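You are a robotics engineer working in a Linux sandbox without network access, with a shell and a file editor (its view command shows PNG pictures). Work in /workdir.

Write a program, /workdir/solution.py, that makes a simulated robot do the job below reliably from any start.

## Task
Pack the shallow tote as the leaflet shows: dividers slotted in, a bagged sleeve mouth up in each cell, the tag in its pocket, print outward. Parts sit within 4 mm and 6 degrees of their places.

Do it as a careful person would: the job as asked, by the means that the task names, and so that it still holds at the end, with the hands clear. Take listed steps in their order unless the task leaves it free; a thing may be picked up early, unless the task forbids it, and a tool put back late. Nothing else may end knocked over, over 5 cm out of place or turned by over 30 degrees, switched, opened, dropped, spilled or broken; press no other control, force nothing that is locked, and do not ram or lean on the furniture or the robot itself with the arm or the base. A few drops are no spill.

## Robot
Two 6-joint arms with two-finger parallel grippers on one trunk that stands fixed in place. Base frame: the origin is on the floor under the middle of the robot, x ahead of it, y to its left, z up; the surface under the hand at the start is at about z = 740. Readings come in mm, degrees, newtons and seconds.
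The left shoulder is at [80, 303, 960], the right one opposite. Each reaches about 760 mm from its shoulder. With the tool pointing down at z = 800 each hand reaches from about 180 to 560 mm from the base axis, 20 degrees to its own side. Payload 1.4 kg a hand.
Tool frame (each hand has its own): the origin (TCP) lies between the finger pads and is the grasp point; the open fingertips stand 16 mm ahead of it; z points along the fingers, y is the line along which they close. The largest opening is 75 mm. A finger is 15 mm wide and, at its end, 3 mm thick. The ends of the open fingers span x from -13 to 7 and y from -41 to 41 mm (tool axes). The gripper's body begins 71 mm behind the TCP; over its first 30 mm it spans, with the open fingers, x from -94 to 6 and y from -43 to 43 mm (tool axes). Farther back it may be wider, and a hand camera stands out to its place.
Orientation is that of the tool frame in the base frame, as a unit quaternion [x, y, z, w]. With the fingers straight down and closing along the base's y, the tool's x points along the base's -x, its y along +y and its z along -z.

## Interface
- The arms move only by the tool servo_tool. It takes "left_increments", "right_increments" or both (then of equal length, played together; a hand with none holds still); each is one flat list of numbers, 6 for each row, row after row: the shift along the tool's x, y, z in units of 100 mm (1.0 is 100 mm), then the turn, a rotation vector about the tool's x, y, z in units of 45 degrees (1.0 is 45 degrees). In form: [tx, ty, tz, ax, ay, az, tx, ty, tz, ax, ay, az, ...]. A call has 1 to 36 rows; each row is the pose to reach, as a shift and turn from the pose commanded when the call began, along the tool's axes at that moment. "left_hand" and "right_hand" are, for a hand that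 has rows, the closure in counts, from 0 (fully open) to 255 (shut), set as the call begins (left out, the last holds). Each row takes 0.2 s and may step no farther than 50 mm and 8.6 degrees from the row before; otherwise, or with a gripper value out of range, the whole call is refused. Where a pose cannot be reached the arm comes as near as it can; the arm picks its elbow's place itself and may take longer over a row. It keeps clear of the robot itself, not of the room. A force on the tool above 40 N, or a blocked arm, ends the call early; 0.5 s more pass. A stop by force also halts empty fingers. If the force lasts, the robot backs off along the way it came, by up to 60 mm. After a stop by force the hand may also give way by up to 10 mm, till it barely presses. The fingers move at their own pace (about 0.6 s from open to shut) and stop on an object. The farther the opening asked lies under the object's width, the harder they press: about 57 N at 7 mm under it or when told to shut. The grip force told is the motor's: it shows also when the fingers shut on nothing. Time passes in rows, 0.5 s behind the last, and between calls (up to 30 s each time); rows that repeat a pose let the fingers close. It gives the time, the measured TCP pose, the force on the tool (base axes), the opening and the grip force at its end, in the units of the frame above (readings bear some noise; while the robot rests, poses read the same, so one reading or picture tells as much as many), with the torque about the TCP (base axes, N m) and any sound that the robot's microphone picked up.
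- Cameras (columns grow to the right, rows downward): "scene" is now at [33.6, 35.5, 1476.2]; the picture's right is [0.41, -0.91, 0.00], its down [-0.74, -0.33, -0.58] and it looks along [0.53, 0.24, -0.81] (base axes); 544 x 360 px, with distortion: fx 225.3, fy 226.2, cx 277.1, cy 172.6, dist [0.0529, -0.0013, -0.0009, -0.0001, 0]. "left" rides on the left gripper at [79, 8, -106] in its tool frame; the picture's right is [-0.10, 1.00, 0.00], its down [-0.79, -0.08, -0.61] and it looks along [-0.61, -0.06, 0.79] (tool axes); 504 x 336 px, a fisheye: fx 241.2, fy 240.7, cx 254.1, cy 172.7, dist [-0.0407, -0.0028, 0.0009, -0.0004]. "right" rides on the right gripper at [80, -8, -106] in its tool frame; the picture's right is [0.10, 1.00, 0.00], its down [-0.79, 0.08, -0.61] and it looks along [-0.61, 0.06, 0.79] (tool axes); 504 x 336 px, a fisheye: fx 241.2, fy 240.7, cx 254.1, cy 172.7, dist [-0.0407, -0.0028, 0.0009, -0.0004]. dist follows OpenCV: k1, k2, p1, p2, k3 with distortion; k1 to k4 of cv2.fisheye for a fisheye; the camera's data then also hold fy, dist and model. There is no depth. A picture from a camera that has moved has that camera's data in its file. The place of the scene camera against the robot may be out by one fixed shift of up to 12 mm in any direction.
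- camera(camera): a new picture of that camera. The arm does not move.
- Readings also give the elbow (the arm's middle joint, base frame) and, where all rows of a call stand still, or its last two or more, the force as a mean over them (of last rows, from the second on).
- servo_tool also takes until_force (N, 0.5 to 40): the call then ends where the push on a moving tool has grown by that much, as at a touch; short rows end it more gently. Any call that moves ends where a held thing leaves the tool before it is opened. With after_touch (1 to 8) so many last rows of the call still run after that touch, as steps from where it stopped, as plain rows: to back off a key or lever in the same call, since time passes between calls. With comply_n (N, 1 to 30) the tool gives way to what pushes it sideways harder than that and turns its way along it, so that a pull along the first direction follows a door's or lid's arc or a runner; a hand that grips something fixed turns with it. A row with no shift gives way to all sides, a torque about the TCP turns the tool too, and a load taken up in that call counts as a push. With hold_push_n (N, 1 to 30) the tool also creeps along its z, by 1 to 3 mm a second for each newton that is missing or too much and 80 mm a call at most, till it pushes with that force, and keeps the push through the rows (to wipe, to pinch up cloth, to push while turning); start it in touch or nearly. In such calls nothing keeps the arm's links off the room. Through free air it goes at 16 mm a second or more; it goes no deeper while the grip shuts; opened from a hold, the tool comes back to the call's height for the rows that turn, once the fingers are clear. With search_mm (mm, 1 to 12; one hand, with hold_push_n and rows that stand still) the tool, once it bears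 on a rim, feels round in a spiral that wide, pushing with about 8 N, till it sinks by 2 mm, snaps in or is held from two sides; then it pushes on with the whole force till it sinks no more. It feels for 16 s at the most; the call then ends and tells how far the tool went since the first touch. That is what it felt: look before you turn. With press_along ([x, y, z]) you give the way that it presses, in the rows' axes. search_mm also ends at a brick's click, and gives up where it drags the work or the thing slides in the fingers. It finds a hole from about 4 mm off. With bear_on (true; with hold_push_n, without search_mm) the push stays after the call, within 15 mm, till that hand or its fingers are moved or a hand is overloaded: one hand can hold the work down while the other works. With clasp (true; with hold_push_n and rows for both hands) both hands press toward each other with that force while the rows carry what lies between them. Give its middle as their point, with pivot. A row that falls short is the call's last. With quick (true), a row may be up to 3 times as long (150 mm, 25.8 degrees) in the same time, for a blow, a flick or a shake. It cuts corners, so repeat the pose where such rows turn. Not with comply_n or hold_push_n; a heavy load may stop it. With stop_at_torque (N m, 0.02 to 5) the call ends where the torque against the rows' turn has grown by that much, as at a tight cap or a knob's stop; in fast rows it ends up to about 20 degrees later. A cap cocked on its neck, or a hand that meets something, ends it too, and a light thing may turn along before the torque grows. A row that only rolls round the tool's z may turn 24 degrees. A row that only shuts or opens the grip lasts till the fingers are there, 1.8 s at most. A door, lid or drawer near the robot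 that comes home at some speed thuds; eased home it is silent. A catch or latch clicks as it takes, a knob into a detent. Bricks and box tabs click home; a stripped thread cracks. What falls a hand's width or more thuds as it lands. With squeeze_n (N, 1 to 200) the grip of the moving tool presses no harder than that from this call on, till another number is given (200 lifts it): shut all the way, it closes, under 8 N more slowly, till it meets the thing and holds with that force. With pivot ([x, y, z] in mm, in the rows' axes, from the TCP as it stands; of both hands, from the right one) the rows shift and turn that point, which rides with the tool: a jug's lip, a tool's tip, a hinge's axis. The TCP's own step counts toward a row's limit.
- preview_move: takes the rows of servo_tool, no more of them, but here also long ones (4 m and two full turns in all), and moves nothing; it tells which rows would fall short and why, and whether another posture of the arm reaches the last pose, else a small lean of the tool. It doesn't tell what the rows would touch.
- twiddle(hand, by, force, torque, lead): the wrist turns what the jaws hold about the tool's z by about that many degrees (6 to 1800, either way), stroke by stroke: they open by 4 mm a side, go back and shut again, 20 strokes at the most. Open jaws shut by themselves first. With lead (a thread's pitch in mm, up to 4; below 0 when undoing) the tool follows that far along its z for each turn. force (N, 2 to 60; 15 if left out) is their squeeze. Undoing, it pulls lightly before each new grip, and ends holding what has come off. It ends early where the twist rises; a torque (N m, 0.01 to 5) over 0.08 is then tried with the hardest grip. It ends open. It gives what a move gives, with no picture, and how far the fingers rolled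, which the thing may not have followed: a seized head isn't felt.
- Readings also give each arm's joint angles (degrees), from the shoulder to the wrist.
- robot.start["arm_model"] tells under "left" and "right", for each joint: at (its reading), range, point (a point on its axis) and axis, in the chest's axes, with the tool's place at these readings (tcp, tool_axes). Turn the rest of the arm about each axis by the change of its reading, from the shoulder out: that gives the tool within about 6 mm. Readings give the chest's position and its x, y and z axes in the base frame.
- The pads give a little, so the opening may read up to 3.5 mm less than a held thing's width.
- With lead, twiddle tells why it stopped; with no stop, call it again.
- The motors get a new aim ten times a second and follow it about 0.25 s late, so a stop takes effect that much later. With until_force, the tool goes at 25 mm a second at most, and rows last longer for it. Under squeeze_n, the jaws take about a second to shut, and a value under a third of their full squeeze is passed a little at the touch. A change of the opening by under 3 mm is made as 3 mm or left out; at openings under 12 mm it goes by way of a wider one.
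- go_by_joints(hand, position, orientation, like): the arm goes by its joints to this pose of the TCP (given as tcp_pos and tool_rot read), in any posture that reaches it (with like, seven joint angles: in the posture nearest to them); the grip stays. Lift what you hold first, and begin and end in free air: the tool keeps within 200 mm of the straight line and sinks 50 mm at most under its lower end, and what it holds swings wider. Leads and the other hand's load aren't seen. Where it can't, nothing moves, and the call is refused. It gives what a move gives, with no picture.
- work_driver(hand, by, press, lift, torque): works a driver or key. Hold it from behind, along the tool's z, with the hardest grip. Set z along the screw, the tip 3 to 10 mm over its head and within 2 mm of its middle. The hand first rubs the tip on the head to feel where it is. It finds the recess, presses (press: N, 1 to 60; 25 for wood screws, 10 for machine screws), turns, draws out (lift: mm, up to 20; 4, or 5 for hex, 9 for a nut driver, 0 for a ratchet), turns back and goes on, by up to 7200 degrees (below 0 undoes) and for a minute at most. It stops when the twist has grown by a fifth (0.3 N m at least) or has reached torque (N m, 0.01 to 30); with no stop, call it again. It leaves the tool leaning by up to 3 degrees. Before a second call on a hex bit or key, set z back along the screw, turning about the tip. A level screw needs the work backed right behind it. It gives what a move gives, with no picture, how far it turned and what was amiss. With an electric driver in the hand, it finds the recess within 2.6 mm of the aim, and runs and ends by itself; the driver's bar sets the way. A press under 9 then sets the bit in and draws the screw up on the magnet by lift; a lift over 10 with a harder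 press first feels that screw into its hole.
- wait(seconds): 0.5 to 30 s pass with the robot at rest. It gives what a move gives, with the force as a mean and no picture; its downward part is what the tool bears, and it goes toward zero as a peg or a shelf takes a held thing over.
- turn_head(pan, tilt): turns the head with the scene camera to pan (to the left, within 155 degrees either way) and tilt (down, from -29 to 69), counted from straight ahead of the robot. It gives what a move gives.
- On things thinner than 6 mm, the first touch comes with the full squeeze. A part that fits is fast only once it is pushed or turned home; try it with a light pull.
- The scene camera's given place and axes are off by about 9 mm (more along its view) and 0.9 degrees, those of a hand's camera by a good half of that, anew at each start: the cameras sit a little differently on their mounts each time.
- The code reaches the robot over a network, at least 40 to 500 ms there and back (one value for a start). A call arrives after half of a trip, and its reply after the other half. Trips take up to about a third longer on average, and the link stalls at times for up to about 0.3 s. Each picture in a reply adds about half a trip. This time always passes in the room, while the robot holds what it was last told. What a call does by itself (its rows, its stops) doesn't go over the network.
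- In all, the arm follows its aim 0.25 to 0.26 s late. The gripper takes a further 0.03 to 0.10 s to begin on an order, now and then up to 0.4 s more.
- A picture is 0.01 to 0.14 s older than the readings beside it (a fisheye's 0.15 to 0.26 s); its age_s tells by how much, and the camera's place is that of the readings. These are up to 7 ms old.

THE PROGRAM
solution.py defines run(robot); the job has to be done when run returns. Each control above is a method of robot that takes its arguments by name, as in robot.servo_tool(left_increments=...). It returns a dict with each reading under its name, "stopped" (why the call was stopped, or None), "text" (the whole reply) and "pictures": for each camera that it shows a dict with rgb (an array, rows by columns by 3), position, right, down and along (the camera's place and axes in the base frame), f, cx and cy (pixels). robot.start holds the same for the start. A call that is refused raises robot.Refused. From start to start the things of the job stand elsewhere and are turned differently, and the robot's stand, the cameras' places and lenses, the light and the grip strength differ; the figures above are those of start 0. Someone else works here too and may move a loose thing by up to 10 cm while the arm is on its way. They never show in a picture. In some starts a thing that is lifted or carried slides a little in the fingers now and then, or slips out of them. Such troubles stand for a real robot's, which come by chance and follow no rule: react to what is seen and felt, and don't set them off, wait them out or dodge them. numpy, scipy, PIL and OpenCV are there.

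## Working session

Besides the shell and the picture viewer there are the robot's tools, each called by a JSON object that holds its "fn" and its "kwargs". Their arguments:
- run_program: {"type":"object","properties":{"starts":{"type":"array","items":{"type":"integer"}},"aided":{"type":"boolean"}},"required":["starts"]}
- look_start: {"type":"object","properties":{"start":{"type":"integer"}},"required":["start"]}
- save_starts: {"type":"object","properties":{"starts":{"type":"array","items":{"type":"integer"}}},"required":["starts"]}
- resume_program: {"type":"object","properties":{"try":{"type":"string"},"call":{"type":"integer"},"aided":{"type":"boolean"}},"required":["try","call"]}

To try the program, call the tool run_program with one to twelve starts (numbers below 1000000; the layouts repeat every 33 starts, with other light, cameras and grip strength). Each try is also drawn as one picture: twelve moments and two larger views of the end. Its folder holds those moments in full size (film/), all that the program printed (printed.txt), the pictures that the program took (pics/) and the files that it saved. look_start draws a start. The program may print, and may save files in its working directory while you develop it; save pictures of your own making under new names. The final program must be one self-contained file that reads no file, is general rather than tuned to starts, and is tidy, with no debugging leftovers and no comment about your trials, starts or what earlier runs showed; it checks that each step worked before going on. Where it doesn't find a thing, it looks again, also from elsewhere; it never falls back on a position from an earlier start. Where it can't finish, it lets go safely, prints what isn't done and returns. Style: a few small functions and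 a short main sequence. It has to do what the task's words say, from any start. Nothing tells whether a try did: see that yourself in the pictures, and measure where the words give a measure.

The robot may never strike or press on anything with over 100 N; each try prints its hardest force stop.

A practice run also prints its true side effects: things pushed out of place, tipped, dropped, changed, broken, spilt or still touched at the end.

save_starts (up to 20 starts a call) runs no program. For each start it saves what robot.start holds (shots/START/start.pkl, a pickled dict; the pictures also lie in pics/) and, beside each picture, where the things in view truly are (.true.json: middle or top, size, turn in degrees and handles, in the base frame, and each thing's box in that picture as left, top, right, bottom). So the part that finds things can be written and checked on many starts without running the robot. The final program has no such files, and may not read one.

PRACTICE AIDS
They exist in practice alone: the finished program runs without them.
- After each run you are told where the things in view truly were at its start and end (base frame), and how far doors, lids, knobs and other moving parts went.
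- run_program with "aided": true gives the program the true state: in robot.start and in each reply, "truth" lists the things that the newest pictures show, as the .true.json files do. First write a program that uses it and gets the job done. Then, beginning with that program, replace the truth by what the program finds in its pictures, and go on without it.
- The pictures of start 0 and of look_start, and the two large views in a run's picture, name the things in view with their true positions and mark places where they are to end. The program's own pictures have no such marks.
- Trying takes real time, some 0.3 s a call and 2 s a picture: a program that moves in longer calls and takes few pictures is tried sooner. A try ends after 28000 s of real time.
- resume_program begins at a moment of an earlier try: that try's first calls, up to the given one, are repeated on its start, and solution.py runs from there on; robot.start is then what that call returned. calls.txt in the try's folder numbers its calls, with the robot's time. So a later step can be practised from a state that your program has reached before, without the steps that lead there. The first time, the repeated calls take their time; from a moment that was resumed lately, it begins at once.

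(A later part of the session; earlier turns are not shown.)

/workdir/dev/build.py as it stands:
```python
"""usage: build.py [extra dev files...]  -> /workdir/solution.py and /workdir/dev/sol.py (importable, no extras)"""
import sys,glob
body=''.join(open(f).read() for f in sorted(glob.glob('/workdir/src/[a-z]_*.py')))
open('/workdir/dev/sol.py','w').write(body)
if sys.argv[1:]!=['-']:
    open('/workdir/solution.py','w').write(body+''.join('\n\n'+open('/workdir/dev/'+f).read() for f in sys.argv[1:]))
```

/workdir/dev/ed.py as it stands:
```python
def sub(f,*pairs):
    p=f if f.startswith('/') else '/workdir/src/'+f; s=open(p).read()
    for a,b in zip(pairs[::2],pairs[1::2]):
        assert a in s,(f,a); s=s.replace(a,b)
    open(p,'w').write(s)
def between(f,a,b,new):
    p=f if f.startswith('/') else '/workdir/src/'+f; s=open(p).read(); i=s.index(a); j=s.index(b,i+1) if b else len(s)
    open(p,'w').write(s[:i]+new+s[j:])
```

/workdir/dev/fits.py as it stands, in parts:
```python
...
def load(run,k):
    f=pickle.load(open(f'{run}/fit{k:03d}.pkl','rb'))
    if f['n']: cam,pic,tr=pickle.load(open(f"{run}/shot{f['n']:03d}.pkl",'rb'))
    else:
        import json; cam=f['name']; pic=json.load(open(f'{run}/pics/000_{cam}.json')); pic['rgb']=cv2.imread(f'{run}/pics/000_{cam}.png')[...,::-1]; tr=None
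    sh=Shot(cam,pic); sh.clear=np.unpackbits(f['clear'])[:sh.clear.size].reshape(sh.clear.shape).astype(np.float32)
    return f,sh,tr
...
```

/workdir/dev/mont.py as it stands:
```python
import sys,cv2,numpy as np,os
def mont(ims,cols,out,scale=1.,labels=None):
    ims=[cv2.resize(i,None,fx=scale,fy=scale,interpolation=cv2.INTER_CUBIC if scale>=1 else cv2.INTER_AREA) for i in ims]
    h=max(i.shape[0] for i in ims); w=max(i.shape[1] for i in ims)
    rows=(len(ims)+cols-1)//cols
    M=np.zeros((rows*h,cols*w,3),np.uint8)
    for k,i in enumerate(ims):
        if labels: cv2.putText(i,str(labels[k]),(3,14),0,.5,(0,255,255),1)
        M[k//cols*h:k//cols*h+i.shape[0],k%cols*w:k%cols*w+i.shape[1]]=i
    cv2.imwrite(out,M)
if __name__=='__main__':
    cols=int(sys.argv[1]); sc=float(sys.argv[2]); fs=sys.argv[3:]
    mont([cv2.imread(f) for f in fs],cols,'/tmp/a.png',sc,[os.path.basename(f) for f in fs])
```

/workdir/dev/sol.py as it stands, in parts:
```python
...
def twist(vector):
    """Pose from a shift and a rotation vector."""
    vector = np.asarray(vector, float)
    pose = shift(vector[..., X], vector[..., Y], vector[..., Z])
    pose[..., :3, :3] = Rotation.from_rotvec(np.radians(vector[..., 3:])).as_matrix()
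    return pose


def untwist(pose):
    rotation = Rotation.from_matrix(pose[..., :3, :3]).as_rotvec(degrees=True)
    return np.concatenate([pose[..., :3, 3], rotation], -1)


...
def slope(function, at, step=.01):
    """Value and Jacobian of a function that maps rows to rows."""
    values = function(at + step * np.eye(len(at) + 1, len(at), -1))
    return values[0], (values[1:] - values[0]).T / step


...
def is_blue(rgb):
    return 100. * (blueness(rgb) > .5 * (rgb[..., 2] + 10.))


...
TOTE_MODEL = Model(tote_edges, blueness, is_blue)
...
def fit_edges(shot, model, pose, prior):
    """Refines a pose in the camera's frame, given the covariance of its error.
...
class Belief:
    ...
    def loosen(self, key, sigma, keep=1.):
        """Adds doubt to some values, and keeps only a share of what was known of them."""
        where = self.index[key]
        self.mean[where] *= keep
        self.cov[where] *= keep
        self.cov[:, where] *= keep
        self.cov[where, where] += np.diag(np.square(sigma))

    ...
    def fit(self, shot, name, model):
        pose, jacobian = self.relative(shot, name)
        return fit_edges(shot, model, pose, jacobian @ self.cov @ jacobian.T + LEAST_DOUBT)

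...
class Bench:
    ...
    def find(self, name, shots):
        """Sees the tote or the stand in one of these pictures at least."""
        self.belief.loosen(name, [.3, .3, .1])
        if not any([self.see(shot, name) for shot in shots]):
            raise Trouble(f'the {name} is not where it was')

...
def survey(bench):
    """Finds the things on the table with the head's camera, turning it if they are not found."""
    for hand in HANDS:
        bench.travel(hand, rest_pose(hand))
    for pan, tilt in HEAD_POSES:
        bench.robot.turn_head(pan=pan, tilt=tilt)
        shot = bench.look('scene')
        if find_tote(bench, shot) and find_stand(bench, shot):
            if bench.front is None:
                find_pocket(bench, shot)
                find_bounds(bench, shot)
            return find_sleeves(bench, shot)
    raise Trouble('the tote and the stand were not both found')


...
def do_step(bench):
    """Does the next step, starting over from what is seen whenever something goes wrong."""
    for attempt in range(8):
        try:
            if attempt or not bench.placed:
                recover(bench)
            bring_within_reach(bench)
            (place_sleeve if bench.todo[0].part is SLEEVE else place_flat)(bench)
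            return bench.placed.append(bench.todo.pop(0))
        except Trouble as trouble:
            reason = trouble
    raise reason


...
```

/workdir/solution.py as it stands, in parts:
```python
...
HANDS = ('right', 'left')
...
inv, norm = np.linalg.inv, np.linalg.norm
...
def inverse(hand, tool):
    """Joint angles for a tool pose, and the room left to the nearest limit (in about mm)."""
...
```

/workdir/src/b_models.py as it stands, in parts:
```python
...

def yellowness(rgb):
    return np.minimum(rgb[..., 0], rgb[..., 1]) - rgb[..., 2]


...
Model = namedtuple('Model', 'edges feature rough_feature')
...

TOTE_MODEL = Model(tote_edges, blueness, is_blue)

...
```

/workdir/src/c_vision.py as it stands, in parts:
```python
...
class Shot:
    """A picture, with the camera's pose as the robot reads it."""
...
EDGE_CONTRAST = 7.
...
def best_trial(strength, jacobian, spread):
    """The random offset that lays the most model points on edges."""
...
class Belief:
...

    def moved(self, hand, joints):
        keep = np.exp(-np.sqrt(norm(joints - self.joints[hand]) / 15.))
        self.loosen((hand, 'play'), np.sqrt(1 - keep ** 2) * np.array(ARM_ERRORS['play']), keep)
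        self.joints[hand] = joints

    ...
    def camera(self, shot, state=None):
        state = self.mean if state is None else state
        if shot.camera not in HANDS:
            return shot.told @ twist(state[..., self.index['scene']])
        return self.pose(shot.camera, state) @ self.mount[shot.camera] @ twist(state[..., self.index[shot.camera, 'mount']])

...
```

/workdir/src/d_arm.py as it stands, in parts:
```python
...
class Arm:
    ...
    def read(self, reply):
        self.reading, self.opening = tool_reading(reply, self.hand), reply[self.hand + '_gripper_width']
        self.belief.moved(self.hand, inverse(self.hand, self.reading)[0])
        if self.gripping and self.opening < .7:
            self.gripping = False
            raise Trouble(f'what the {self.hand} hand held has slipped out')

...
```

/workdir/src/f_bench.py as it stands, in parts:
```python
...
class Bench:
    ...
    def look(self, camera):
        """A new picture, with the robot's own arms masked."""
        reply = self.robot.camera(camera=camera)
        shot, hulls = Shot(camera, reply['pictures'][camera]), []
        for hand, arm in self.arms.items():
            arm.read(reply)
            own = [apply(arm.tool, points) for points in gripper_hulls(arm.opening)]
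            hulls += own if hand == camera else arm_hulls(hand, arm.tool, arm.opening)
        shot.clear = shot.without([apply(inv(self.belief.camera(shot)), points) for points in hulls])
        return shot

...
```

```bash
cd /workdir; cat > /tmp/e.py <<'E'
import sys; sys.path.insert(0,'/workdir/dev')
from ed import *
sub('f_bench.py','''        reply = self.robot.camera(camera=camera)
        shot, hulls = Shot(camera, reply['pictures'][camera]), []
        for hand, arm in self.arms.items():
            arm.read(reply)
''','''        shot, hulls = Shot(camera, self.robot.camera(camera=camera)['pictures'][camera]), []
        if camera in HANDS:
            self.belief.moved(camera, shot.told @ inv(self.belief.mount[camera]))
        for hand, arm in self.arms.items():
''')
sub('c_vision.py','''    def moved(self, hand, joints):
        keep =''','''    def moved(self, hand, reading):
        joints = inverse(hand, reading)[0]
        keep =''')
sub('d_arm.py','self.belief.moved(self.hand, inverse(self.hand, self.reading)[0])','self.belief.moved(self.hand, self.reading)')
E
python /tmp/e.py; python dev/build.py log.py; python -c "
import sys; sys.path.insert(0,'dev'); import sol"; python -m pyflakes solution.py 2>/dev/null | head
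```

```text
(no output)
```

{"fn": "run_program", "kwargs": {"starts": [2], "aided": true}}

```text
start 2: the program ran to its end; ended at 156 s after 61 calls; force stops 0; side effects: none; picture: runs/014_start2/film.png
truly, at the start (base frame, mm): shallow blue tote middle [509.0, 57.0, 770.0], turned -13.0 degrees; long divider middle [521.0, -133.0, 768.0], turned -6.0 degrees; cross divider middle [566.0, -186.0, 768.0], turned -6.0 degrees; cross divider middle [561.0, -234.0, 768.0], turned -6.0 degrees; cross divider middle [556.0, -281.0, 768.0], turned -6.0 degrees; green tote tag middle [396.0, -228.0, 783.0], turned -96.0 degrees; small bagged sleeve middle [425.0, 351.0, 755.0], turned -158.0 degrees; small bagged sleeve middle [614.0, 304.0, 755.0], turned -88.0 degrees; small bagged sleeve middle [442.0, 435.0, 755.0], turned 99.0 degrees; small bagged sleeve middle [488.0, 267.0, 755.0], turned 11.0 degrees; small bagged sleeve middle [476.0, 533.0, 755.0], turned 82.0 degrees; small bagged sleeve middle [668.0, 523.0, 755.0], turned 151.0 degrees; small bagged sleeve middle [702.0, 246.0, 755.0], turned 19.0 degrees; small bagged sleeve middle [566.0, 408.0, 755.0], turned -136.0 degrees; divider stand middle [511.0, -204.0, 753.0], turned -96.0 degrees
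truly, at the end (base frame, mm): shallow blue tote middle [509.0, 57.0, 770.0], turned -13.0 degrees; long divider middle [521.0, -133.0, 768.0], turned -6.0 degrees; cross divider middle [566.0, -186.0, 768.0], turned -6.0 degrees; cross divider middle [561.0, -234.0, 768.0], turned -6.0 degrees; cross divider middle [556.0, -281.0, 768.0], turned -6.0 degrees; green tote tag middle [396.0, -228.0, 783.0], turned -96.0 degrees; small bagged sleeve middle [425.0, 351.0, 755.0], turned -158.0 degrees; small bagged sleeve middle [614.0, 304.0, 755.0], turned -88.0 degrees; small bagged sleeve middle [442.0, 435.0, 755.0], turned 99.0 degrees; small bagged sleeve middle [488.0, 267.0, 755.0], turned 11.0 degrees; small bagged sleeve middle [476.0, 533.0, 755.0], turned 82.0 degrees; small bagged sleeve middle [668.0, 523.0, 755.0], turned 151.0 degrees; small bagged sleeve middle [702.0, 246.0, 755.0], turned 19.0 degrees; small bagged sleeve middle [566.0, 408.0, 755.0], turned -136.0 degrees
t20 step 0 drag_tote the tote is not where it was
t38 step 0 drag_tote the tote is not where it was
t56 step 0 drag_tote the tote is not where it was
t75 step 0 drag_tote the tote is not where it was
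t93 step 0 drag_tote the tote is not where it was
t111 step 0 drag_tote the tote is not where it was
t129 step 0 drag_tote the tote is not where it was
t147 step 0 drag_tote the tote is not where it was
Not done: the tote is not where it was.
errors 194.3 253.2 290.0 231.7 155.7 155.0 182.7 183.9 243.2 242.7 261.2 271.3 210.0
calls 61 shots 18 clock 155.8 real 75
```

```bash
cd /workdir; head -40 runs/014_start2/log.txt
```

```text
[0 t0] f1 r right ok 76 0.84/0.84 [-2.8 -3.9 2 0.2 -0.3 0.1] m1.5 
[0 t0] f2 l left ok 85 0.94/0.94 [-5.5 0 7.2 0.2 0.1 -0.2] m1.5 
[0 t0] == recover step 0
[0 t0] == survey step 0
[1 t4] mv r 13 [135 -580 990] miss [0.6 1.3 0.9] [-0.2 0 -0.2] room 39 w 75.1 
[2 t8] mv l 13 [135 580 990] miss [-0.7 -1.4 -1.2] [0.1 0.2 0.4] room 39 w 75.1 
[4 t9] f3 s tote ok 174 0.99/0.99 [2.8 0.9 -1.4 -0.1 0.3 0.1] m0.8 [523.2 54.1 347.1]
[4 t9] f4 s stand ok 416 0.76/0.73 [1.5 -0.9 1.6 -0.3 -0.1 -0.3] m0.6 [523.9 -208.6 354]
[4 t9] pocket scene 126
[5 t16] mv r 27 [392 -35 910] miss [-1.2 -1.5 -1.1] [-0.1 0.4 -0.2] room 48 w 75.1 
[6 t16] f5 r tote ok 98 0.72/0.49 [5.5 -0.5 -2.6 -0.7 0.5 1.3] m1.6 [528.6 55.5 347.2]
[6 t16] pocket right 102
[6 t16] == plan_drag step 0
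[6 t16] == drag_tote step 0
[7 t18] grip right 32.0 32.1
[8 t20] mv r 7 [406 -13 842] miss [-0.5 -0.2 -0.8] [0.3 -0.3 0.1] room 33 w 32.1 
[9 t20] f6 r tote FAIL 55 0.49/0.08 [0 2.3 4 0.2 0 0] m0.9 [528.6 55.5 347.2]
[9 t20] f7 r tote FAIL 55 0.61/0.08 [0.1 3.4 3.1 0.3 -0.2 -0.3] m0.4 [528.6 55.5 347.2]
[9 t20] !! drag_tote the tote is not where it was
[9 t20] == recover step 0
[9 t20] == survey step 0
[10 t27] mv r 29 [135 -580 990] miss [0.5 -2.2 -2.7] [-0.1 0.1 0.3] room 33 w 32.1 
[11 t29] mv l 3 [135 580 990] miss [0.3 0.3 -0.1] [0 0 0] room 48 w 75.1 
[13 t30] f8 s tote ok 174 0.99/0.99 [2 0.7 0.1 0 0.1 0.1] m0.4 [528.9 55.4 347.1]
[13 t30] f9 s stand ok 433 0.79/0.78 [2.5 -0.5 0.5 -0.1 0 -0.3] m0.4 [530.3 -208.4 354]
[13 t30] == plan_drag step 0
[13 t30] == drag_tote step 0
[14 t31] grip right 32.0 32.1
[15 t38] mv r 29 [406 -12 842] miss [-1.4 0.6 2] [0 0 0] room 33 w 32.1 
[16 t38] f10 r tote FAIL 57 0.50/0.11 [0.3 2.6 3.2 0.2 -0.1 -0.1] m0.9 [528.6 55.8 347]
[16 t38] f11 r tote FAIL 55 0.62/0.11 [0.3 3.1 2.7 0.3 -0.2 -0.2] m0.4 [528.6 55.8 347]
[16 t38] !! drag_tote the tote is not where it was
[16 t38] == recover step 0
[16 t38] == survey step 0
[17 t45] mv r 29 [135 -580 990] miss [1.2 -0.8 -3.3] [0.1 0 -0.2] room 33 w 32.1 
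[18 t47] mv l 3 [135 580 990] miss [-0.1 0.3 0] [0 0.2 -0.1] room 48 w 75.1 
[20 t48] f12 s tote ok 173 0.98/0.98 [2.1 0.6 0.1 0 0.1 0] m0.3 [528.8 55.7 347]
[20 t48] f13 s stand ok 436 0.80/0.79 [2.4 -0.4 0.3 -0.1 0 -0.3] m0.3 [530.1 -208.1 353.9]
[20 t48] == plan_drag step 0
[20 t48] == drag_tote step 0
```

```bash
cd /workdir; python dev/fits.py 014_start2 2 1.6 5 6 7 3
```

```text
(no output)
```

View /tmp/a.png

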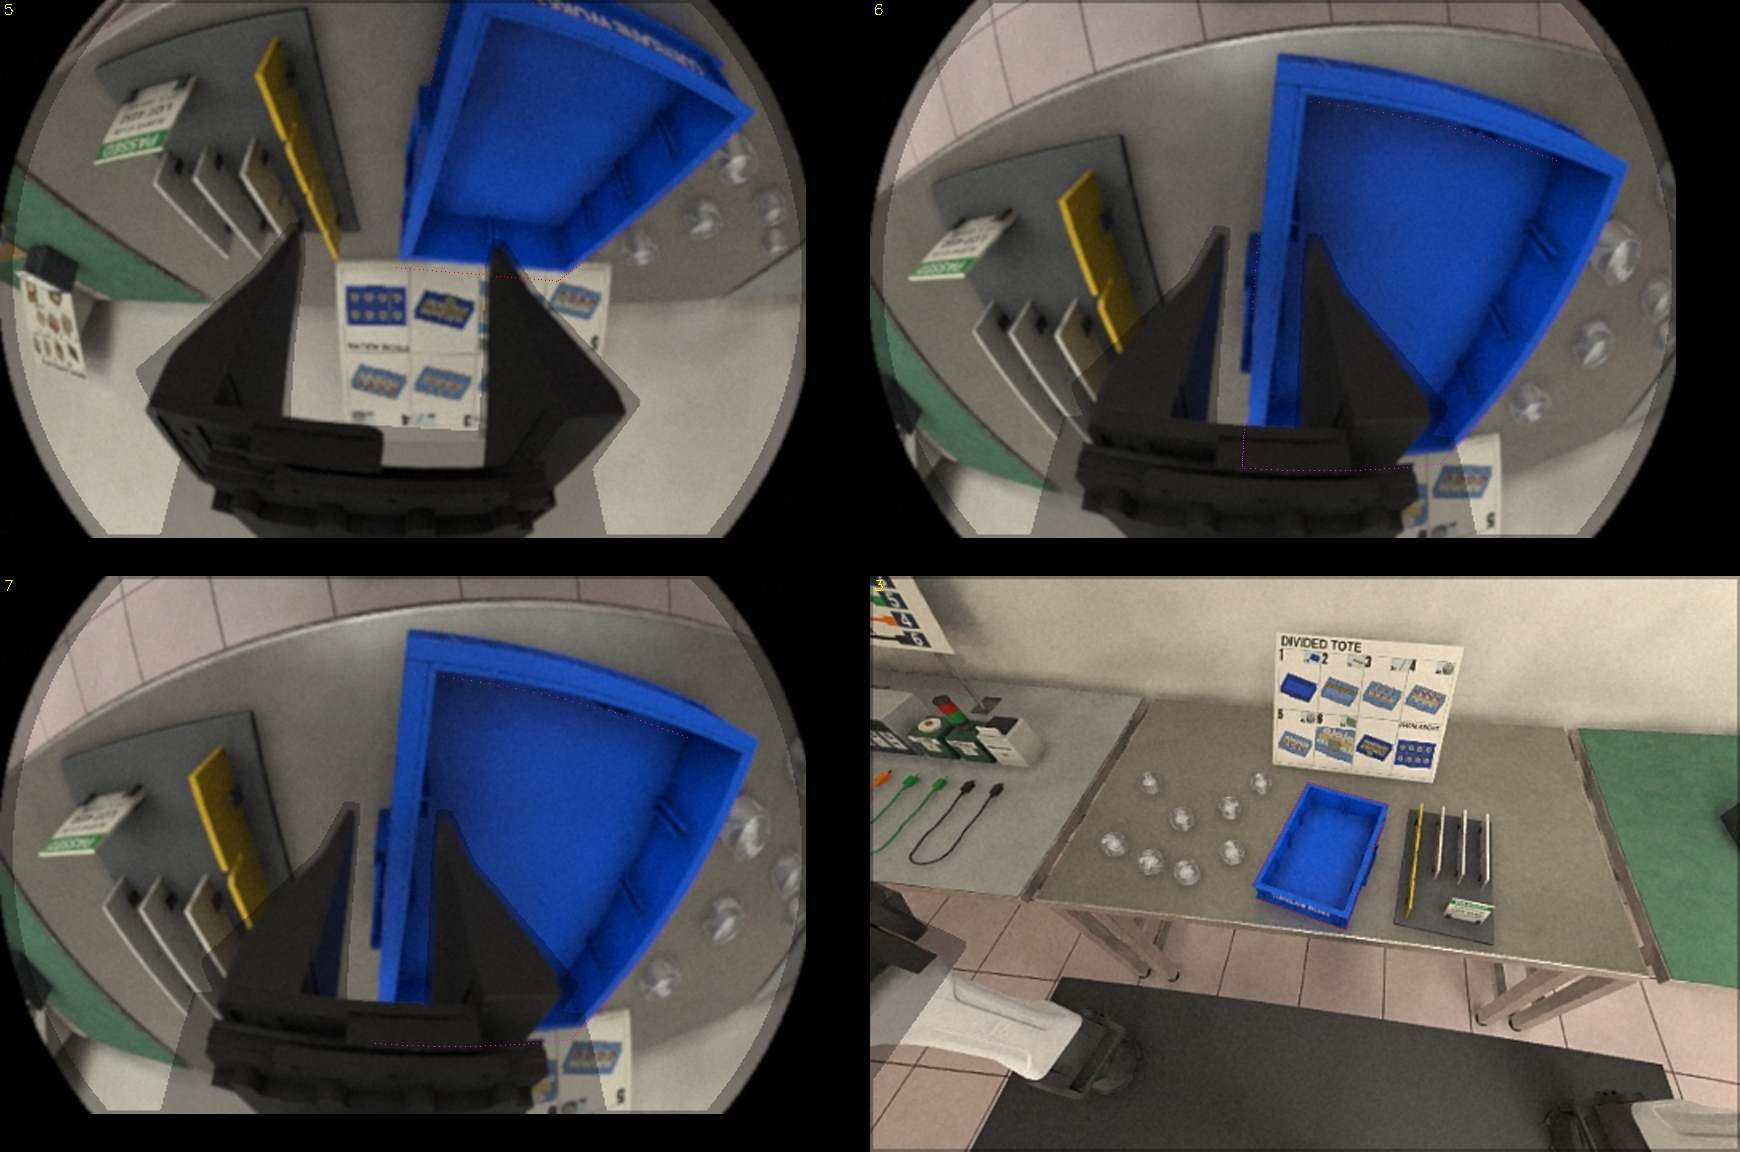

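```bash
cd /workdir; cat > /tmp/t.py <<'E'
import sys,pickle; sys.path.insert(0,'/workdir/dev')
import sol; from sol import *
import fits
from mont import mont
np.set_printoptions(precision=1,suppress=True,linewidth=200)
run=fits.find('014_start2'); f,sh,tr=fits.load(run,5)
print(np.sqrt(np.diag(f['prior'])))
ims=[]
ep=sol.edge_pixels
def e2(shot,pose,edges):
    px,n=ep(shot,pose,edges); im=np.ascontiguousarray((sh.rgb[...,::-1]*(.7+.3*sh.clear[...,None])).astype(np.uint8))
    for u,v in px: cv2.circle(im,(int(round(u)),int(round(v))),0,(0,0,255),-1)
    ims.append(im[:240,200:]); return px,n
sol.edge_pixels=e2
print(fit_edges(sh,TOTE_MODEL,f['pose'],f['prior'])._replace(spread=0))
ims.append(cv2.cvtColor((is_blue(sh.rgb)*2).astype(np.uint8),8)[:240,200:])
mont(ims,3,'/tmp/a.png',1.7)
E
python /tmp/t.py
```

```text
[19.5 22.4 26.7  3.3  2.5  2.2]
Fit(offset=array([ 5.5, -0.2, -2.9, -0.6,  0.6,  1.4]), spread=0, surprise=np.float64(1.685214591262263), found=np.int64(106), share=np.float64(0.6973684210526315), even_share=np.float64(0.49122807017543857))
```

View /tmp/a.png

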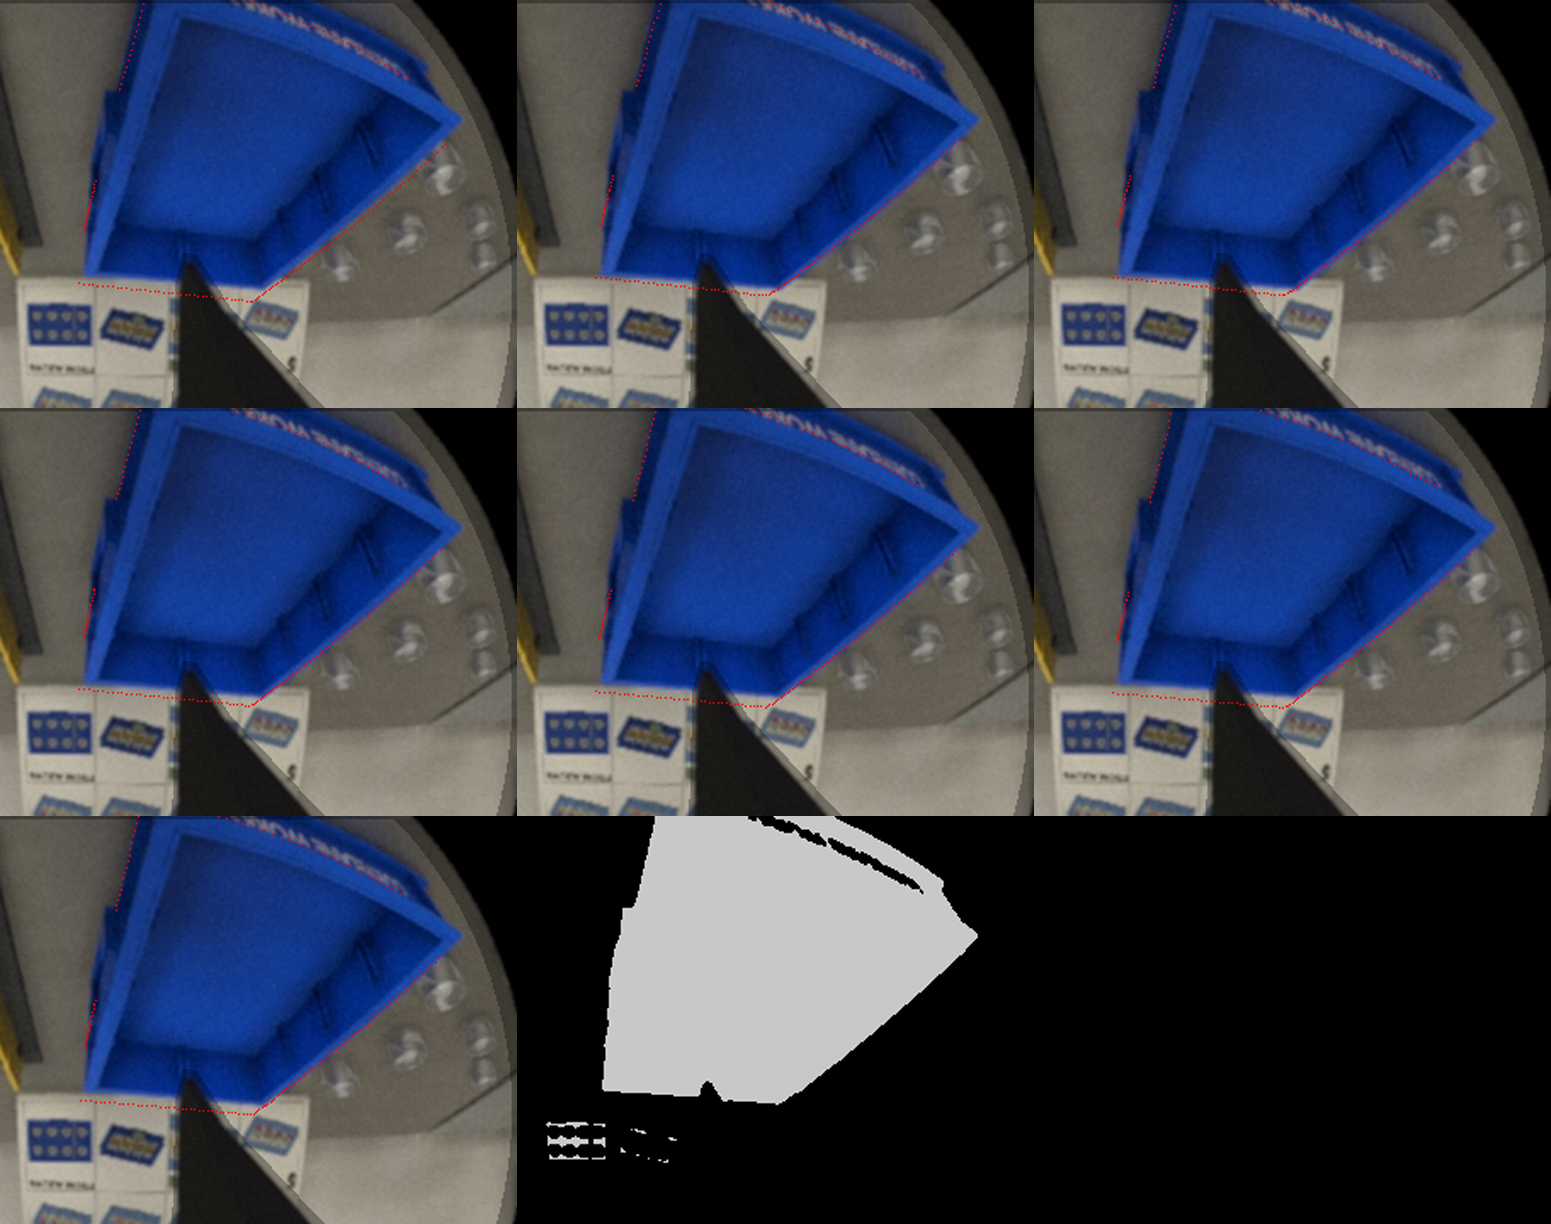

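```bash
cd /workdir; cat > dev/t_tote.py <<'E'
"""wide-prior tote fits on stored hand pictures: right / rejected / wrongly accepted"""
import sys,pickle,glob,time; sys.path.insert(0,'/workdir/dev')
import sol; from sol import *
import fits
np.set_printoptions(precision=1,suppress=True,linewidth=200)
cases=[]
for run in sorted(glob.glob('/workdir/runs/0*')):
    seen=set()
    for p in sorted(glob.glob(run+'/fit*.pkl')):
        f=pickle.load(open(p,'rb'))
        if f['name']!='tote' or not f['n'] or f['n'] in seen: continue
        k=int(p[-7:-4])
        try: f,sh,_=fits.load(run,k)
        except Exception: continue
        if sh.camera=='scene' or not f['ok']: continue
        seen.add(f['n']); cases.append((run[-11:],k,f,sh))
rng=np.random.default_rng(0); idx=rng.permutation(len(cases))[:int(sys.argv[1])]
print(len(cases))
res=[]; t0=time.time()
for i in idx:
    run,k,f,sh=cases[i]; true=f['pose']@twist(f['fit'][0])
    ref=fit_edges(sh,TOTE_MODEL,true,np.diag([1,1,1,.2,.2,.2])**2)
    if ref.share<.75: continue
    # camera-frame errors: 11 mm and 2.3 degrees about the camera, 7 mm of the tote itself
    J=slope(lambda v: untwist(inv(true)@twist(v)@true),np.zeros(6))[1]
    prior=J@np.diag([10,10,10,2.3,2.3,2.3])**2@J.T+np.diag([7,7,.1,.02,.02,1])**2
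    for r in range(4):
        e=np.linalg.cholesky(prior)@rng.normal(size=6)*.9
        start=true@inv(twist(e)); fit=fit_edges(sh,TOTE_MODEL,start,prior); got=start@twist(fit.offset)
        ok=fit.found>=15 and fit.share>=.5 and fit.even_share>=.3 and fit.surprise<3.8
        d=untwist(inv(got)@true); m=np.sqrt(d@inv(fit.spread+ref.spread)@d)
        good=fit.found>.88*ref.found
        res.append('right' if ok and good else 'wrong' if ok else 'rejected')
        if res[-1]!='right' and len(sys.argv)>2: print(run,k,res[-1],fit.found,ref.found,'%.2f/%.2f'%(fit.share,fit.even_share),d,'m%.0f'%m)
print({k:res.count(k) for k in set(res)},'%.0fs'%(time.time()-t0))
E
python dev/t_tote.py 90 v
```

```text
371
010_start14 205 rejected 47 122 0.39/0.10 [-85.4   3.7   3.4  -0.1   5.1  -5. ] m93
/010_start0 106 rejected 69 70 0.96/0.95 [ 0.1 -0.8  0.1  0.2 -0.1 -0.3] m1
/010_start2 124 wrong 44 51 0.88/0.74 [13.5 -2.7  2.4 -0.5  0.4  2.2] m9
/010_start2 124 wrong 43 51 0.84/0.67 [ 10.8 -12.1   4.8   0.2  -0.8  -0.9] m5
/010_start2 124 wrong 41 51 0.82/0.62 [  6.6 -14.2   5.3   0.6  -1.5  -2.2] m5
010_start14 134 wrong 62 74 0.86/0.44 [ 7.4  2.5 -0.2 -1.  -0.2  0.3] m2
/009_start1 13 wrong 75 115 0.91/0.88 [-1.8 -2.4  2.9  1.1  0.5  0.4] m2
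/009_start1 13 wrong 74 115 0.90/0.88 [-1.3 -2.2  3.2  0.1  1.6  1.2] m2
/010_start2 38 wrong 105 135 0.78/0.62 [10.1 -0.2 -0.1 -0.2  1.3 -0.9] m3
/010_start9 83 wrong 89 113 1.00/1.00 [-0.3 -2.6  1.8  0.1  0.  -0. ] m0
/010_start9 83 wrong 76 113 0.93/0.93 [18.8 -0.   0.  -0.   0.   0. ] m2
/010_start9 83 wrong 86 113 0.99/0.97 [ 1.4  8.  -8.3  2.9  0.4  0.5] m2
/010_start9 83 wrong 89 113 1.00/1.00 [ 0.  -1.4 -0.1  1.1  0.1  0.1] m1
/010_start2 132 wrong 47 64 0.75/0.62 [-7.6  6.4  1.4 -0.8 -1.3  3.6] m3
/010_start2 132 wrong 54 64 0.84/0.76 [ 3.9  0.4 -1.9 -0.1  1.  -0. ] m2
/010_start2 113 wrong 60 98 0.71/0.67 [ -5.4 -15.1  -9.6  -3.5  -0.8   2.3] m3
/010_start2 134 wrong 70 80 0.88/0.79 [-0.4 -0.8  0.7  0.1 -0.4 -0.4] m1
010_start14 150 wrong 41 57 0.87/0.87 [18.2 12.5 -5.1 -0.3 -0.8 -1.6] m3
/010_start9 121 wrong 43 50 0.88/0.75 [-1.3 -7.3 -2.4  0.7  0.9 -2.8] m2
/009_start1 177 wrong 43 54 0.65/0.63 [-0.6 -4.  -4.2  1.4 -2.2  1.8] m2
/010_start0 89 wrong 33 44 0.82/0.82 [-18.9   4.6  -2.6   0.6  -1.2  -2.4] m4
/009_start1 100 wrong 46 92 0.65/0.33 [ 2.1 -7.1 -6.1 -2.1  1.1 -1.5] m3
/010_start9 106 wrong 52 63 0.83/0.42 [-4.1  0.   2.4  3.1  0.1 -0. ] m2
/009_start1 23 wrong 17 25 0.55/0.55 [-8.2 -4.6  4.3 -0.4  3.4  4.1] m3
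{'wrong': 22, 'rejected': 2, 'right': 324} 10s
```

```bash
cd /workdir; python - <<'E'
import sys; sys.path.insert(0,'/workdir/dev')
from ed import *
sub('/workdir/dev/t_tote.py','''        e=np.linalg.cholesky(prior)@rng.normal(size=6)*.9
''','''        if r==2: prior=J@np.diag([3,3,3,.8,.8,.8])**2@J.T+np.diag([8,8,.1,.02,.02,3])**2
        e=np.linalg.cholesky(prior)@rng.normal(size=6)*.9
        if r>=2: e=e*.4+np.eye(6)[r-2]*rng.choice([-21,21])
''',"good=fit.found>.88*ref.found","good=m<4","'right' if ok and good else 'wrong' if ok else 'rejected')","('right' if ok and good else 'wrong' if ok else 'rejected')+str(r//2))","res[-1]!='right'","res[-1][:5]!='right'","for k in set(res)","for k in sorted(set(res))")
E
python dev/t_tote.py 200
python - <<'E'
import sys; sys.path.insert(0,'/workdir/dev')
from ed import *
between('c_vision.py','def best_trial','def fit_edges','''def best_trial(strength, jacobian, spread):
    """Breeds random offsets, and tells how far the one that lays the most model points on edges moves them."""
    count = strength.shape[1]
    hits = cv2.dilate(np.minimum(strength / (4 * EDGE_CONTRAST), 1.), np.ones((1, 1 + 2 * (count // 16)), np.uint8))
    random = np.random.default_rng(0)
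    trials = random.normal(size=(1500, 6)) * np.linspace(0., 1.5, 1500)[:, None] @ np.linalg.cholesky(spread).T
    for _ in range(4):
        columns = np.clip(np.round(2 * trials @ jacobian.T).astype(int) + count // 2, 0, count - 1)
        merit = hits[np.arange(len(hits)), columns].sum(1) - .3 * (trials @ inv(spread) * trials).sum(1)
        best = trials[np.argsort(-merit)[:30]]
        steps = random.normal(size=(25, 30, 6)) * (random.random((25, 30, 6)) < .25) * np.sqrt(np.diag(spread))
        trials = np.vstack([best, *(best + steps)])
    return jacobian @ best[0]


''')
E
python dev/build.py -; python dev/t_tote.py 200
python - <<'E'
import sys; sys.path.insert(0,'/workdir/dev')
from ed import *
sub('b_models.py','''def yellowness''','''def solid_blue(rgb):
    """The blue parts of a picture, with the lettering on them filled in."""
    return cv2.morphologyEx(is_blue(rgb), cv2.MORPH_CLOSE, np.ones((11, 11), np.uint8))


def yellowness''','Model(tote_edges, blueness, is_blue)','Model(tote_edges, blueness, solid_blue)')
E
python dev/build.py -; python dev/t_tote.py 200 v; python /tmp/t.py
```

```text
371
{'rejected0': 1, 'rejected1': 2, 'right0': 375, 'right1': 372, 'wrong0': 14, 'wrong1': 16} 23s
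371
{'rejected0': 2, 'rejected1': 1, 'right0': 375, 'right1': 373, 'wrong0': 13, 'wrong1': 16} 23s
371
010_start14 133 rejected1 54 75 0.77/0.11 [22.2  1.   0.  -0.4 -0.  -0. ] m3
/010_start0 98 wrong1 52 54 0.96/0.94 [-1.   4.8  1.1 -0.5 -0.6  1.7] m10
010_start14 182 wrong0 91 80 0.98/0.97 [ 6.6  5.5 -3.7 -0.5 -0.  -0.1] m8
010_start14 182 wrong1 90 80 0.98/0.97 [ 5.8  5.3 -3.3 -0.8 -0.  -0.2] m8
/010_start2 124 wrong1 47 51 0.94/0.87 [12.4 -5.   2.3 -0.3  0.3  1.1] m12
/009_start1 122 rejected0 32 61 0.51/0.24 [-1.2  1.5 -9.9 -0.1 -4.1 -0.5] m3
010_start14 165 wrong0 82 80 0.86/0.78 [ 3.   5.  -3.  -1.  -0.7 -1. ] m8
010_start14 165 wrong1 81 80 0.85/0.77 [ 6.4  5.8 -3.8 -0.7 -0.1 -0.3] m8
/009_start1 91 wrong0 38 42 0.78/0.78 [30.8 -0.2  0.6 -1.3 -0.4 -0.2] m4
010_start14 167 wrong0 87 83 1.00/1.00 [-16.   -9.6   8.1  -0.8  -0.3  -0.5] m7
/010_start0 89 wrong1 40 44 0.87/0.67 [14.8  2.3  1.8  0.5  0.8 -2.4] m8
010_start14 195 wrong0 90 80 0.98/0.97 [ 6.   5.3 -3.5 -0.5 -0.1 -0.3] m7
010_start14 189 wrong0 78 75 1.00/1.00 [-12.7  -8.9   5.6  -0.4  -0.1  -0.4] m6
/010_start2 6 wrong1 97 94 0.82/0.75 [-0.6 -5.3 -3.4  0.5  0.1 -0.2] m6
/009_start1 8 wrong1 50 52 1.00/1.00 [-22.6   0.1  -0.2   0.1  -0.2  -0. ] m5
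/010_start2 122 wrong0 45 51 0.85/0.71 [ 15.7 -13.    6.1   0.   -0.7  -0.3] m6
/010_start2 122 wrong1 49 51 0.92/0.88 [12.7 -4.2  2.5 -0.4  0.3  1.4] m14
010_start14 135 wrong0 78 78 0.97/0.90 [ 1.5 -0.6 -0.1  0.2  0.   0.1] m7
010_start14 135 wrong1 77 78 0.96/0.86 [ 1.5 -1.6 -0.2  0.5 -0.   0.2] m7
/010_start2 20 wrong0 37 55 0.69/0.69 [ 3.5 14.   0.6 -3.1  1.5 -4.1] m5
/009_start1 157 wrong1 76 76 0.90/0.82 [-8.3 -1.7  0.5  0.8  0.1 -0.4] m25
010_start14 17 wrong0 57 61 0.98/0.98 [15.  -0.5 -0.   0.1  0.  -0.1] m6
010_start14 17 wrong0 62 61 1.00/1.00 [-10.3  -0.4  -0.    0.1   0.   -0. ] m4
010_start14 203 wrong1 74 75 0.94/0.89 [ 9.4  9.1 -4.2 -0.7 -0.2 -0.7] m12
010_start14 216 wrong1 69 67 0.96/0.94 [ 6.4  7.  -2.2 -0.5 -0.2 -0.6] m9
010_start14 43 rejected0 41 68 0.48/0.00 [31.   5.5  5.7 -0.5 -2.9  2.7] m5
010_start14 43 wrong0 86 68 0.90/0.80 [-23.8  23.6  27.9   1.1   2.8  -2.4] m70
/010_start9 97 wrong0 54 62 1.00/1.00 [14.6  0.5  1.5  1.3 -0.3  0.3] m9
{'rejected0': 2, 'rejected1': 1, 'right0': 375, 'right1': 377, 'wrong0': 13, 'wrong1': 12} 24s
[19.5 22.4 26.7  3.3  2.5  2.2]
Fit(offset=array([-18. ,  -0.2,  -2.6,  -1.1,   1. ,   1.9]), spread=0, surprise=np.float64(1.267699807729857), found=np.int64(125), share=np.float64(0.8992805755395683), even_share=np.float64(0.8461538461538461))
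```

```bash
cd /workdir; cat > /tmp/t2.py <<'E'
import sys,pickle; sys.path.insert(0,'/workdir/dev')
import sol; from sol import *
import fits
np.set_printoptions(precision=1,suppress=True,linewidth=200)
run=fits.find('014_start2')
for k in (7,11):
    f,sh,tr=fits.load(run,k)
    print(np.sqrt(np.diag(f['prior'])))
    print(fit_edges(sh,TOTE_MODEL,f['pose'],f['prior'])._replace(spread=0))
E
python /tmp/t2.py
python - <<'E'
import sys; sys.path.insert(0,'/workdir/dev')
from ed import *
sub('i_job.py','''            if attempt or not bench.placed:
''','''            for hand in HANDS:
                bench.belief.loosen((hand, 'offset'), [.25 * attempt] * 6)
            if attempt or not bench.placed:
''')
E
python dev/build.py log.py
```

```text
[10.8 10.7  9.3  1.3  1.   3.2]
Fit(offset=array([ 0.1,  3.4,  3.1,  0.3, -0.2, -0.3]), spread=0, surprise=np.float64(0.4106786102598716), found=np.int64(55), share=np.float64(0.6111111111111112), even_share=np.float64(0.07894736842105263))
[10.9 10.7  9.2  1.3  1.   3.2]
Fit(offset=array([ 0.3,  3.2,  2.7,  0.3, -0.2, -0.2]), spread=0, surprise=np.float64(0.36818522482430843), found=np.int64(55), share=np.float64(0.6179775280898876), even_share=np.float64(0.10526315789473684))
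```

{"fn": "run_program", "kwargs": {"starts": [2], "aided": true}}

```text
start 2: the program ran to its end; ended at 243 s after 166 calls; force stops 0; side effects: none; picture: runs/015_start2/film.png
truly, at the start (base frame, mm): shallow blue tote middle [509.0, 57.0, 770.0], turned -13.0 degrees; long divider middle [521.0, -133.0, 768.0], turned -6.0 degrees; cross divider middle [566.0, -186.0, 768.0], turned -6.0 degrees; cross divider middle [561.0, -234.0, 768.0], turned -6.0 degrees; cross divider middle [556.0, -281.0, 768.0], turned -6.0 degrees; green tote tag middle [396.0, -228.0, 783.0], turned -96.0 degrees; small bagged sleeve middle [425.0, 351.0, 755.0], turned -158.0 degrees; small bagged sleeve middle [614.0, 304.0, 755.0], turned -88.0 degrees; small bagged sleeve middle [442.0, 435.0, 755.0], turned 99.0 degrees; small bagged sleeve middle [488.0, 267.0, 755.0], turned 11.0 degrees; small bagged sleeve middle [476.0, 533.0, 755.0], turned 82.0 degrees; small bagged sleeve middle [668.0, 523.0, 755.0], turned 151.0 degrees; small bagged sleeve middle [702.0, 246.0, 755.0], turned 19.0 degrees; small bagged sleeve middle [566.0, 408.0, 755.0], turned -136.0 degrees; divider stand middle [511.0, -204.0, 753.0], turned -96.0 degrees
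truly, at the end (base frame, mm): shallow blue tote middle [516.0, 12.0, 770.0], turned -7.0 degrees; long divider middle [516.0, 15.0, 764.0], turned -7.0 degrees; cross divider middle [516.0, 16.0, 764.0], turned 83.0 degrees; cross divider middle [448.0, 24.0, 764.0], turned 83.0 degrees; cross divider middle [556.0, -281.0, 768.0], turned -6.0 degrees; green tote tag middle [396.0, -228.0, 783.0], turned -96.0 degrees; small bagged sleeve middle [425.0, 351.0, 755.0], turned -158.0 degrees; small bagged sleeve middle [614.0, 304.0, 755.0], turned -88.0 degrees; small bagged sleeve middle [442.0, 435.0, 755.0], turned 99.0 degrees; small bagged sleeve middle [488.0, 267.0, 755.0], turned 11.0 degrees; small bagged sleeve middle [476.0, 533.0, 755.0], turned 82.0 degrees; small bagged sleeve middle [668.0, 523.0, 755.0], turned 151.0 degrees; small bagged sleeve middle [702.0, 246.0, 755.0], turned 19.0 degrees; small bagged sleeve middle [566.0, 408.0, 755.0], turned -136.0 degrees
t20 step 0 drag_tote the tote is not where it was
t171 step 3 plan_drag the tote cannot be brought within reach
t181 step 3 plan_drag the tote cannot be brought within reach
t190 step 3 plan_drag the tote cannot be brought within reach
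t200 step 3 plan_drag the tote cannot be brought within reach
t210 step 3 plan_drag the tote cannot be brought within reach
t219 step 3 plan_drag the tote cannot be brought within reach
t229 step 3 plan_drag the tote cannot be brought within reach
t239 step 3 plan_drag the tote cannot be brought within reach
Not done: the tote cannot be brought within reach.
errors 1.1 0.5 0.4 69.5 206.2 202.7 221.8 212.9 293.7 291.2 304.9 300.0 178.9
calls 166 shots 60 clock 242.5 real 153
```

```bash
cd /workdir; head -42 runs/015_start2/log.txt | cut -c1-170; grep -n "step 3" runs/015_start2/log.txt | head -5; grep "f[0-9]* s" runs/015_start2/log.txt | tail -4; python dev/fits.py 015_start2 2 1.3 5 6 7
```

```text
[0 t0] f1 r right ok 75 0.83/0.83 [-2.8 -3.9 2 0.2 -0.2 0.1] m1.4 
[0 t0] f2 l left ok 85 0.94/0.94 [-5.5 0 7.2 0.2 0.1 -0.2] m1.5 
[0 t0] == recover step 0
[0 t0] == survey step 0
[1 t4] mv r 13 [135 -580 990] miss [0.5 0.2 1] [-0.1 -0.2 -0.3] room 39 w 75.1 
[2 t8] mv l 13 [135 580 990] miss [-0.1 -2.3 -1.5] [0.1 0.5 0.3] room 39 w 75.1 
[4 t9] f3 s tote ok 173 0.98/0.98 [2.8 0.9 -1.4 -0.1 0.3 0.1] m0.7 [523.1 54.1 347]
[4 t9] f4 s stand ok 419 0.76/0.75 [2.1 -0.8 1.6 -0.3 -0.1 -0.5] m0.6 [523.6 -208.5 354]
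[4 t9] pocket scene 120
[5 t16] mv r 27 [392 -35 910] miss [0 -1.4 0.1] [-0.1 0.1 0.1] room 48 w 75.1 
[6 t16] f5 r tote ok 123 1.00/1.00 [-17.6 -0.8 -2.7 -1.1 1 1.8] m1.2 [520.1 57.7 347]
[6 t16] pocket right 189
[6 t16] == plan_drag step 0
[6 t16] == drag_tote step 0
[7 t17] grip right 32.0 32.1
[8 t20] mv r 7 [398 -10 842] miss [0.6 -0.8 -0.6] [0.2 -0.2 0] room 38 w 32.1 
[9 t20] f6 r tote FAIL 51 0.45/0.00 [0.5 -2.5 -1.6 -0.2 -0.1 -0.2] m1.0 [520.1 57.7 347]
[9 t20] f7 r tote FAIL 50 0.44/0.00 [1.1 -2.8 -1.3 -0.2 -0.2 -0.3] m0.5 [520.1 57.7 347]
[9 t20] !! drag_tote the tote is not where it was
[9 t20] == recover step 0
[9 t20] == survey step 0
[10 t27] mv r 29 [135 -580 990] miss [0.3 -1.5 -0.5] [0.3 -0.2 0.1] room 38 w 32.1 
[11 t29] mv l 3 [135 580 990] miss [0.4 -0.1 0] [0 -0.1 -0.2] room 48 w 75.1 
[13 t30] f8 s tote ok 170 0.97/0.96 [4.4 0.3 -0.2 0 0.2 -0.2] m0.8 [609.9 31.4 347]
[13 t30] f9 s stand ok 433 0.79/0.78 [2 -0.5 0.5 -0.1 0 -0.3] m0.4 [522 -206.3 354]
[13 t30] == plan_drag step 0
[13 t30] == drag_tote step 0
[14 t31] grip right 32.0 32.1
[15 t38] mv r 30 [487 -36 842] miss [-2.5 2.4 3.6] [-0.3 0.1 0.1] room 48 w 32.1 
[16 t38] f10 r tote ok 144 0.94/0.85 [-1 -0.4 -2.8 -0.2 -0.2 -0.2] m1.1 [608.3 30.9 346.9]
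[17 t40] mv r 4 [486 -37 822] miss [0.3 0.4 1.2] [0 0 0] room 60 w 32.1 
[18 t42] mv r 4 [486 -37 792] miss [0.1 0.3 0.2] [0 0 0] room 66 w 32.1 
[19 t43] grip right 0.0 11.6
[20 t47] mv r 16 [407 -67 792] miss [2.4 1.5 -1.3] [-0.4 -0.3 1.1] room 74 w 11.3 c
[21 t48] grip right 32.0 32.4
[22 t51] mv r 7 [406 -66 840] miss [1.2 -0.5 -2.6] [-0.1 -0.2 0.1] room 97 w 32.4 c
[23 t51] f11 r tote ok 110 1.00/1.00 [1.9 -1.8 -0.1 0 -0.1 -0.3] m0.5 [524.4 16.2 -6.6]
[23 t51] == take_flat step 0
[24 t52] grip right 24.0 24.3
[25 t54] mv r 7 [496 -131 829] miss [0.3 -1.8 0.7] [0.4 -0.1 0.2] room 95 w 24.3 
[26 t54] f12 r stand ok 315 0.87/0.83 [-1.1 -2.6 -0.7 -0.2 0 0.3] m1.3 [518.5 -206.8 354.1]
[27 t56] mv r 3 [494 -132 812] miss [0.5 -0.5 -1.3] [-0.1 0.3 -0.1] room 111 w 24.3 
163:[103 t157] == survey step 3
168:[107 t171] == plan_drag step 3
170:[107 t171] == recover step 3
171:[107 t171] == survey step 3
176:[111 t176] == survey step 3
[159 t234] f109 s tote ok 171 0.96/0.94 [2.6 1.3 0 0 0 0] m0.3 [519.2 15.4 353.3]
[159 t234] f110 s stand ok 282 0.93/0.88 [0 0 0.1 0 0 0] m0.2 [513.4 -203.2 354.2]
[163 t239] f111 s tote ok 171 0.96/0.94 [2.6 1.3 0 0 0 -0.1] m0.3 [519.2 15.3 353.3]
[163 t239] f112 s stand ok 280 0.92/0.88 [-0.1 0 0.1 0 0 0] m0.2 [513.3 -203.3 354.1]
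```

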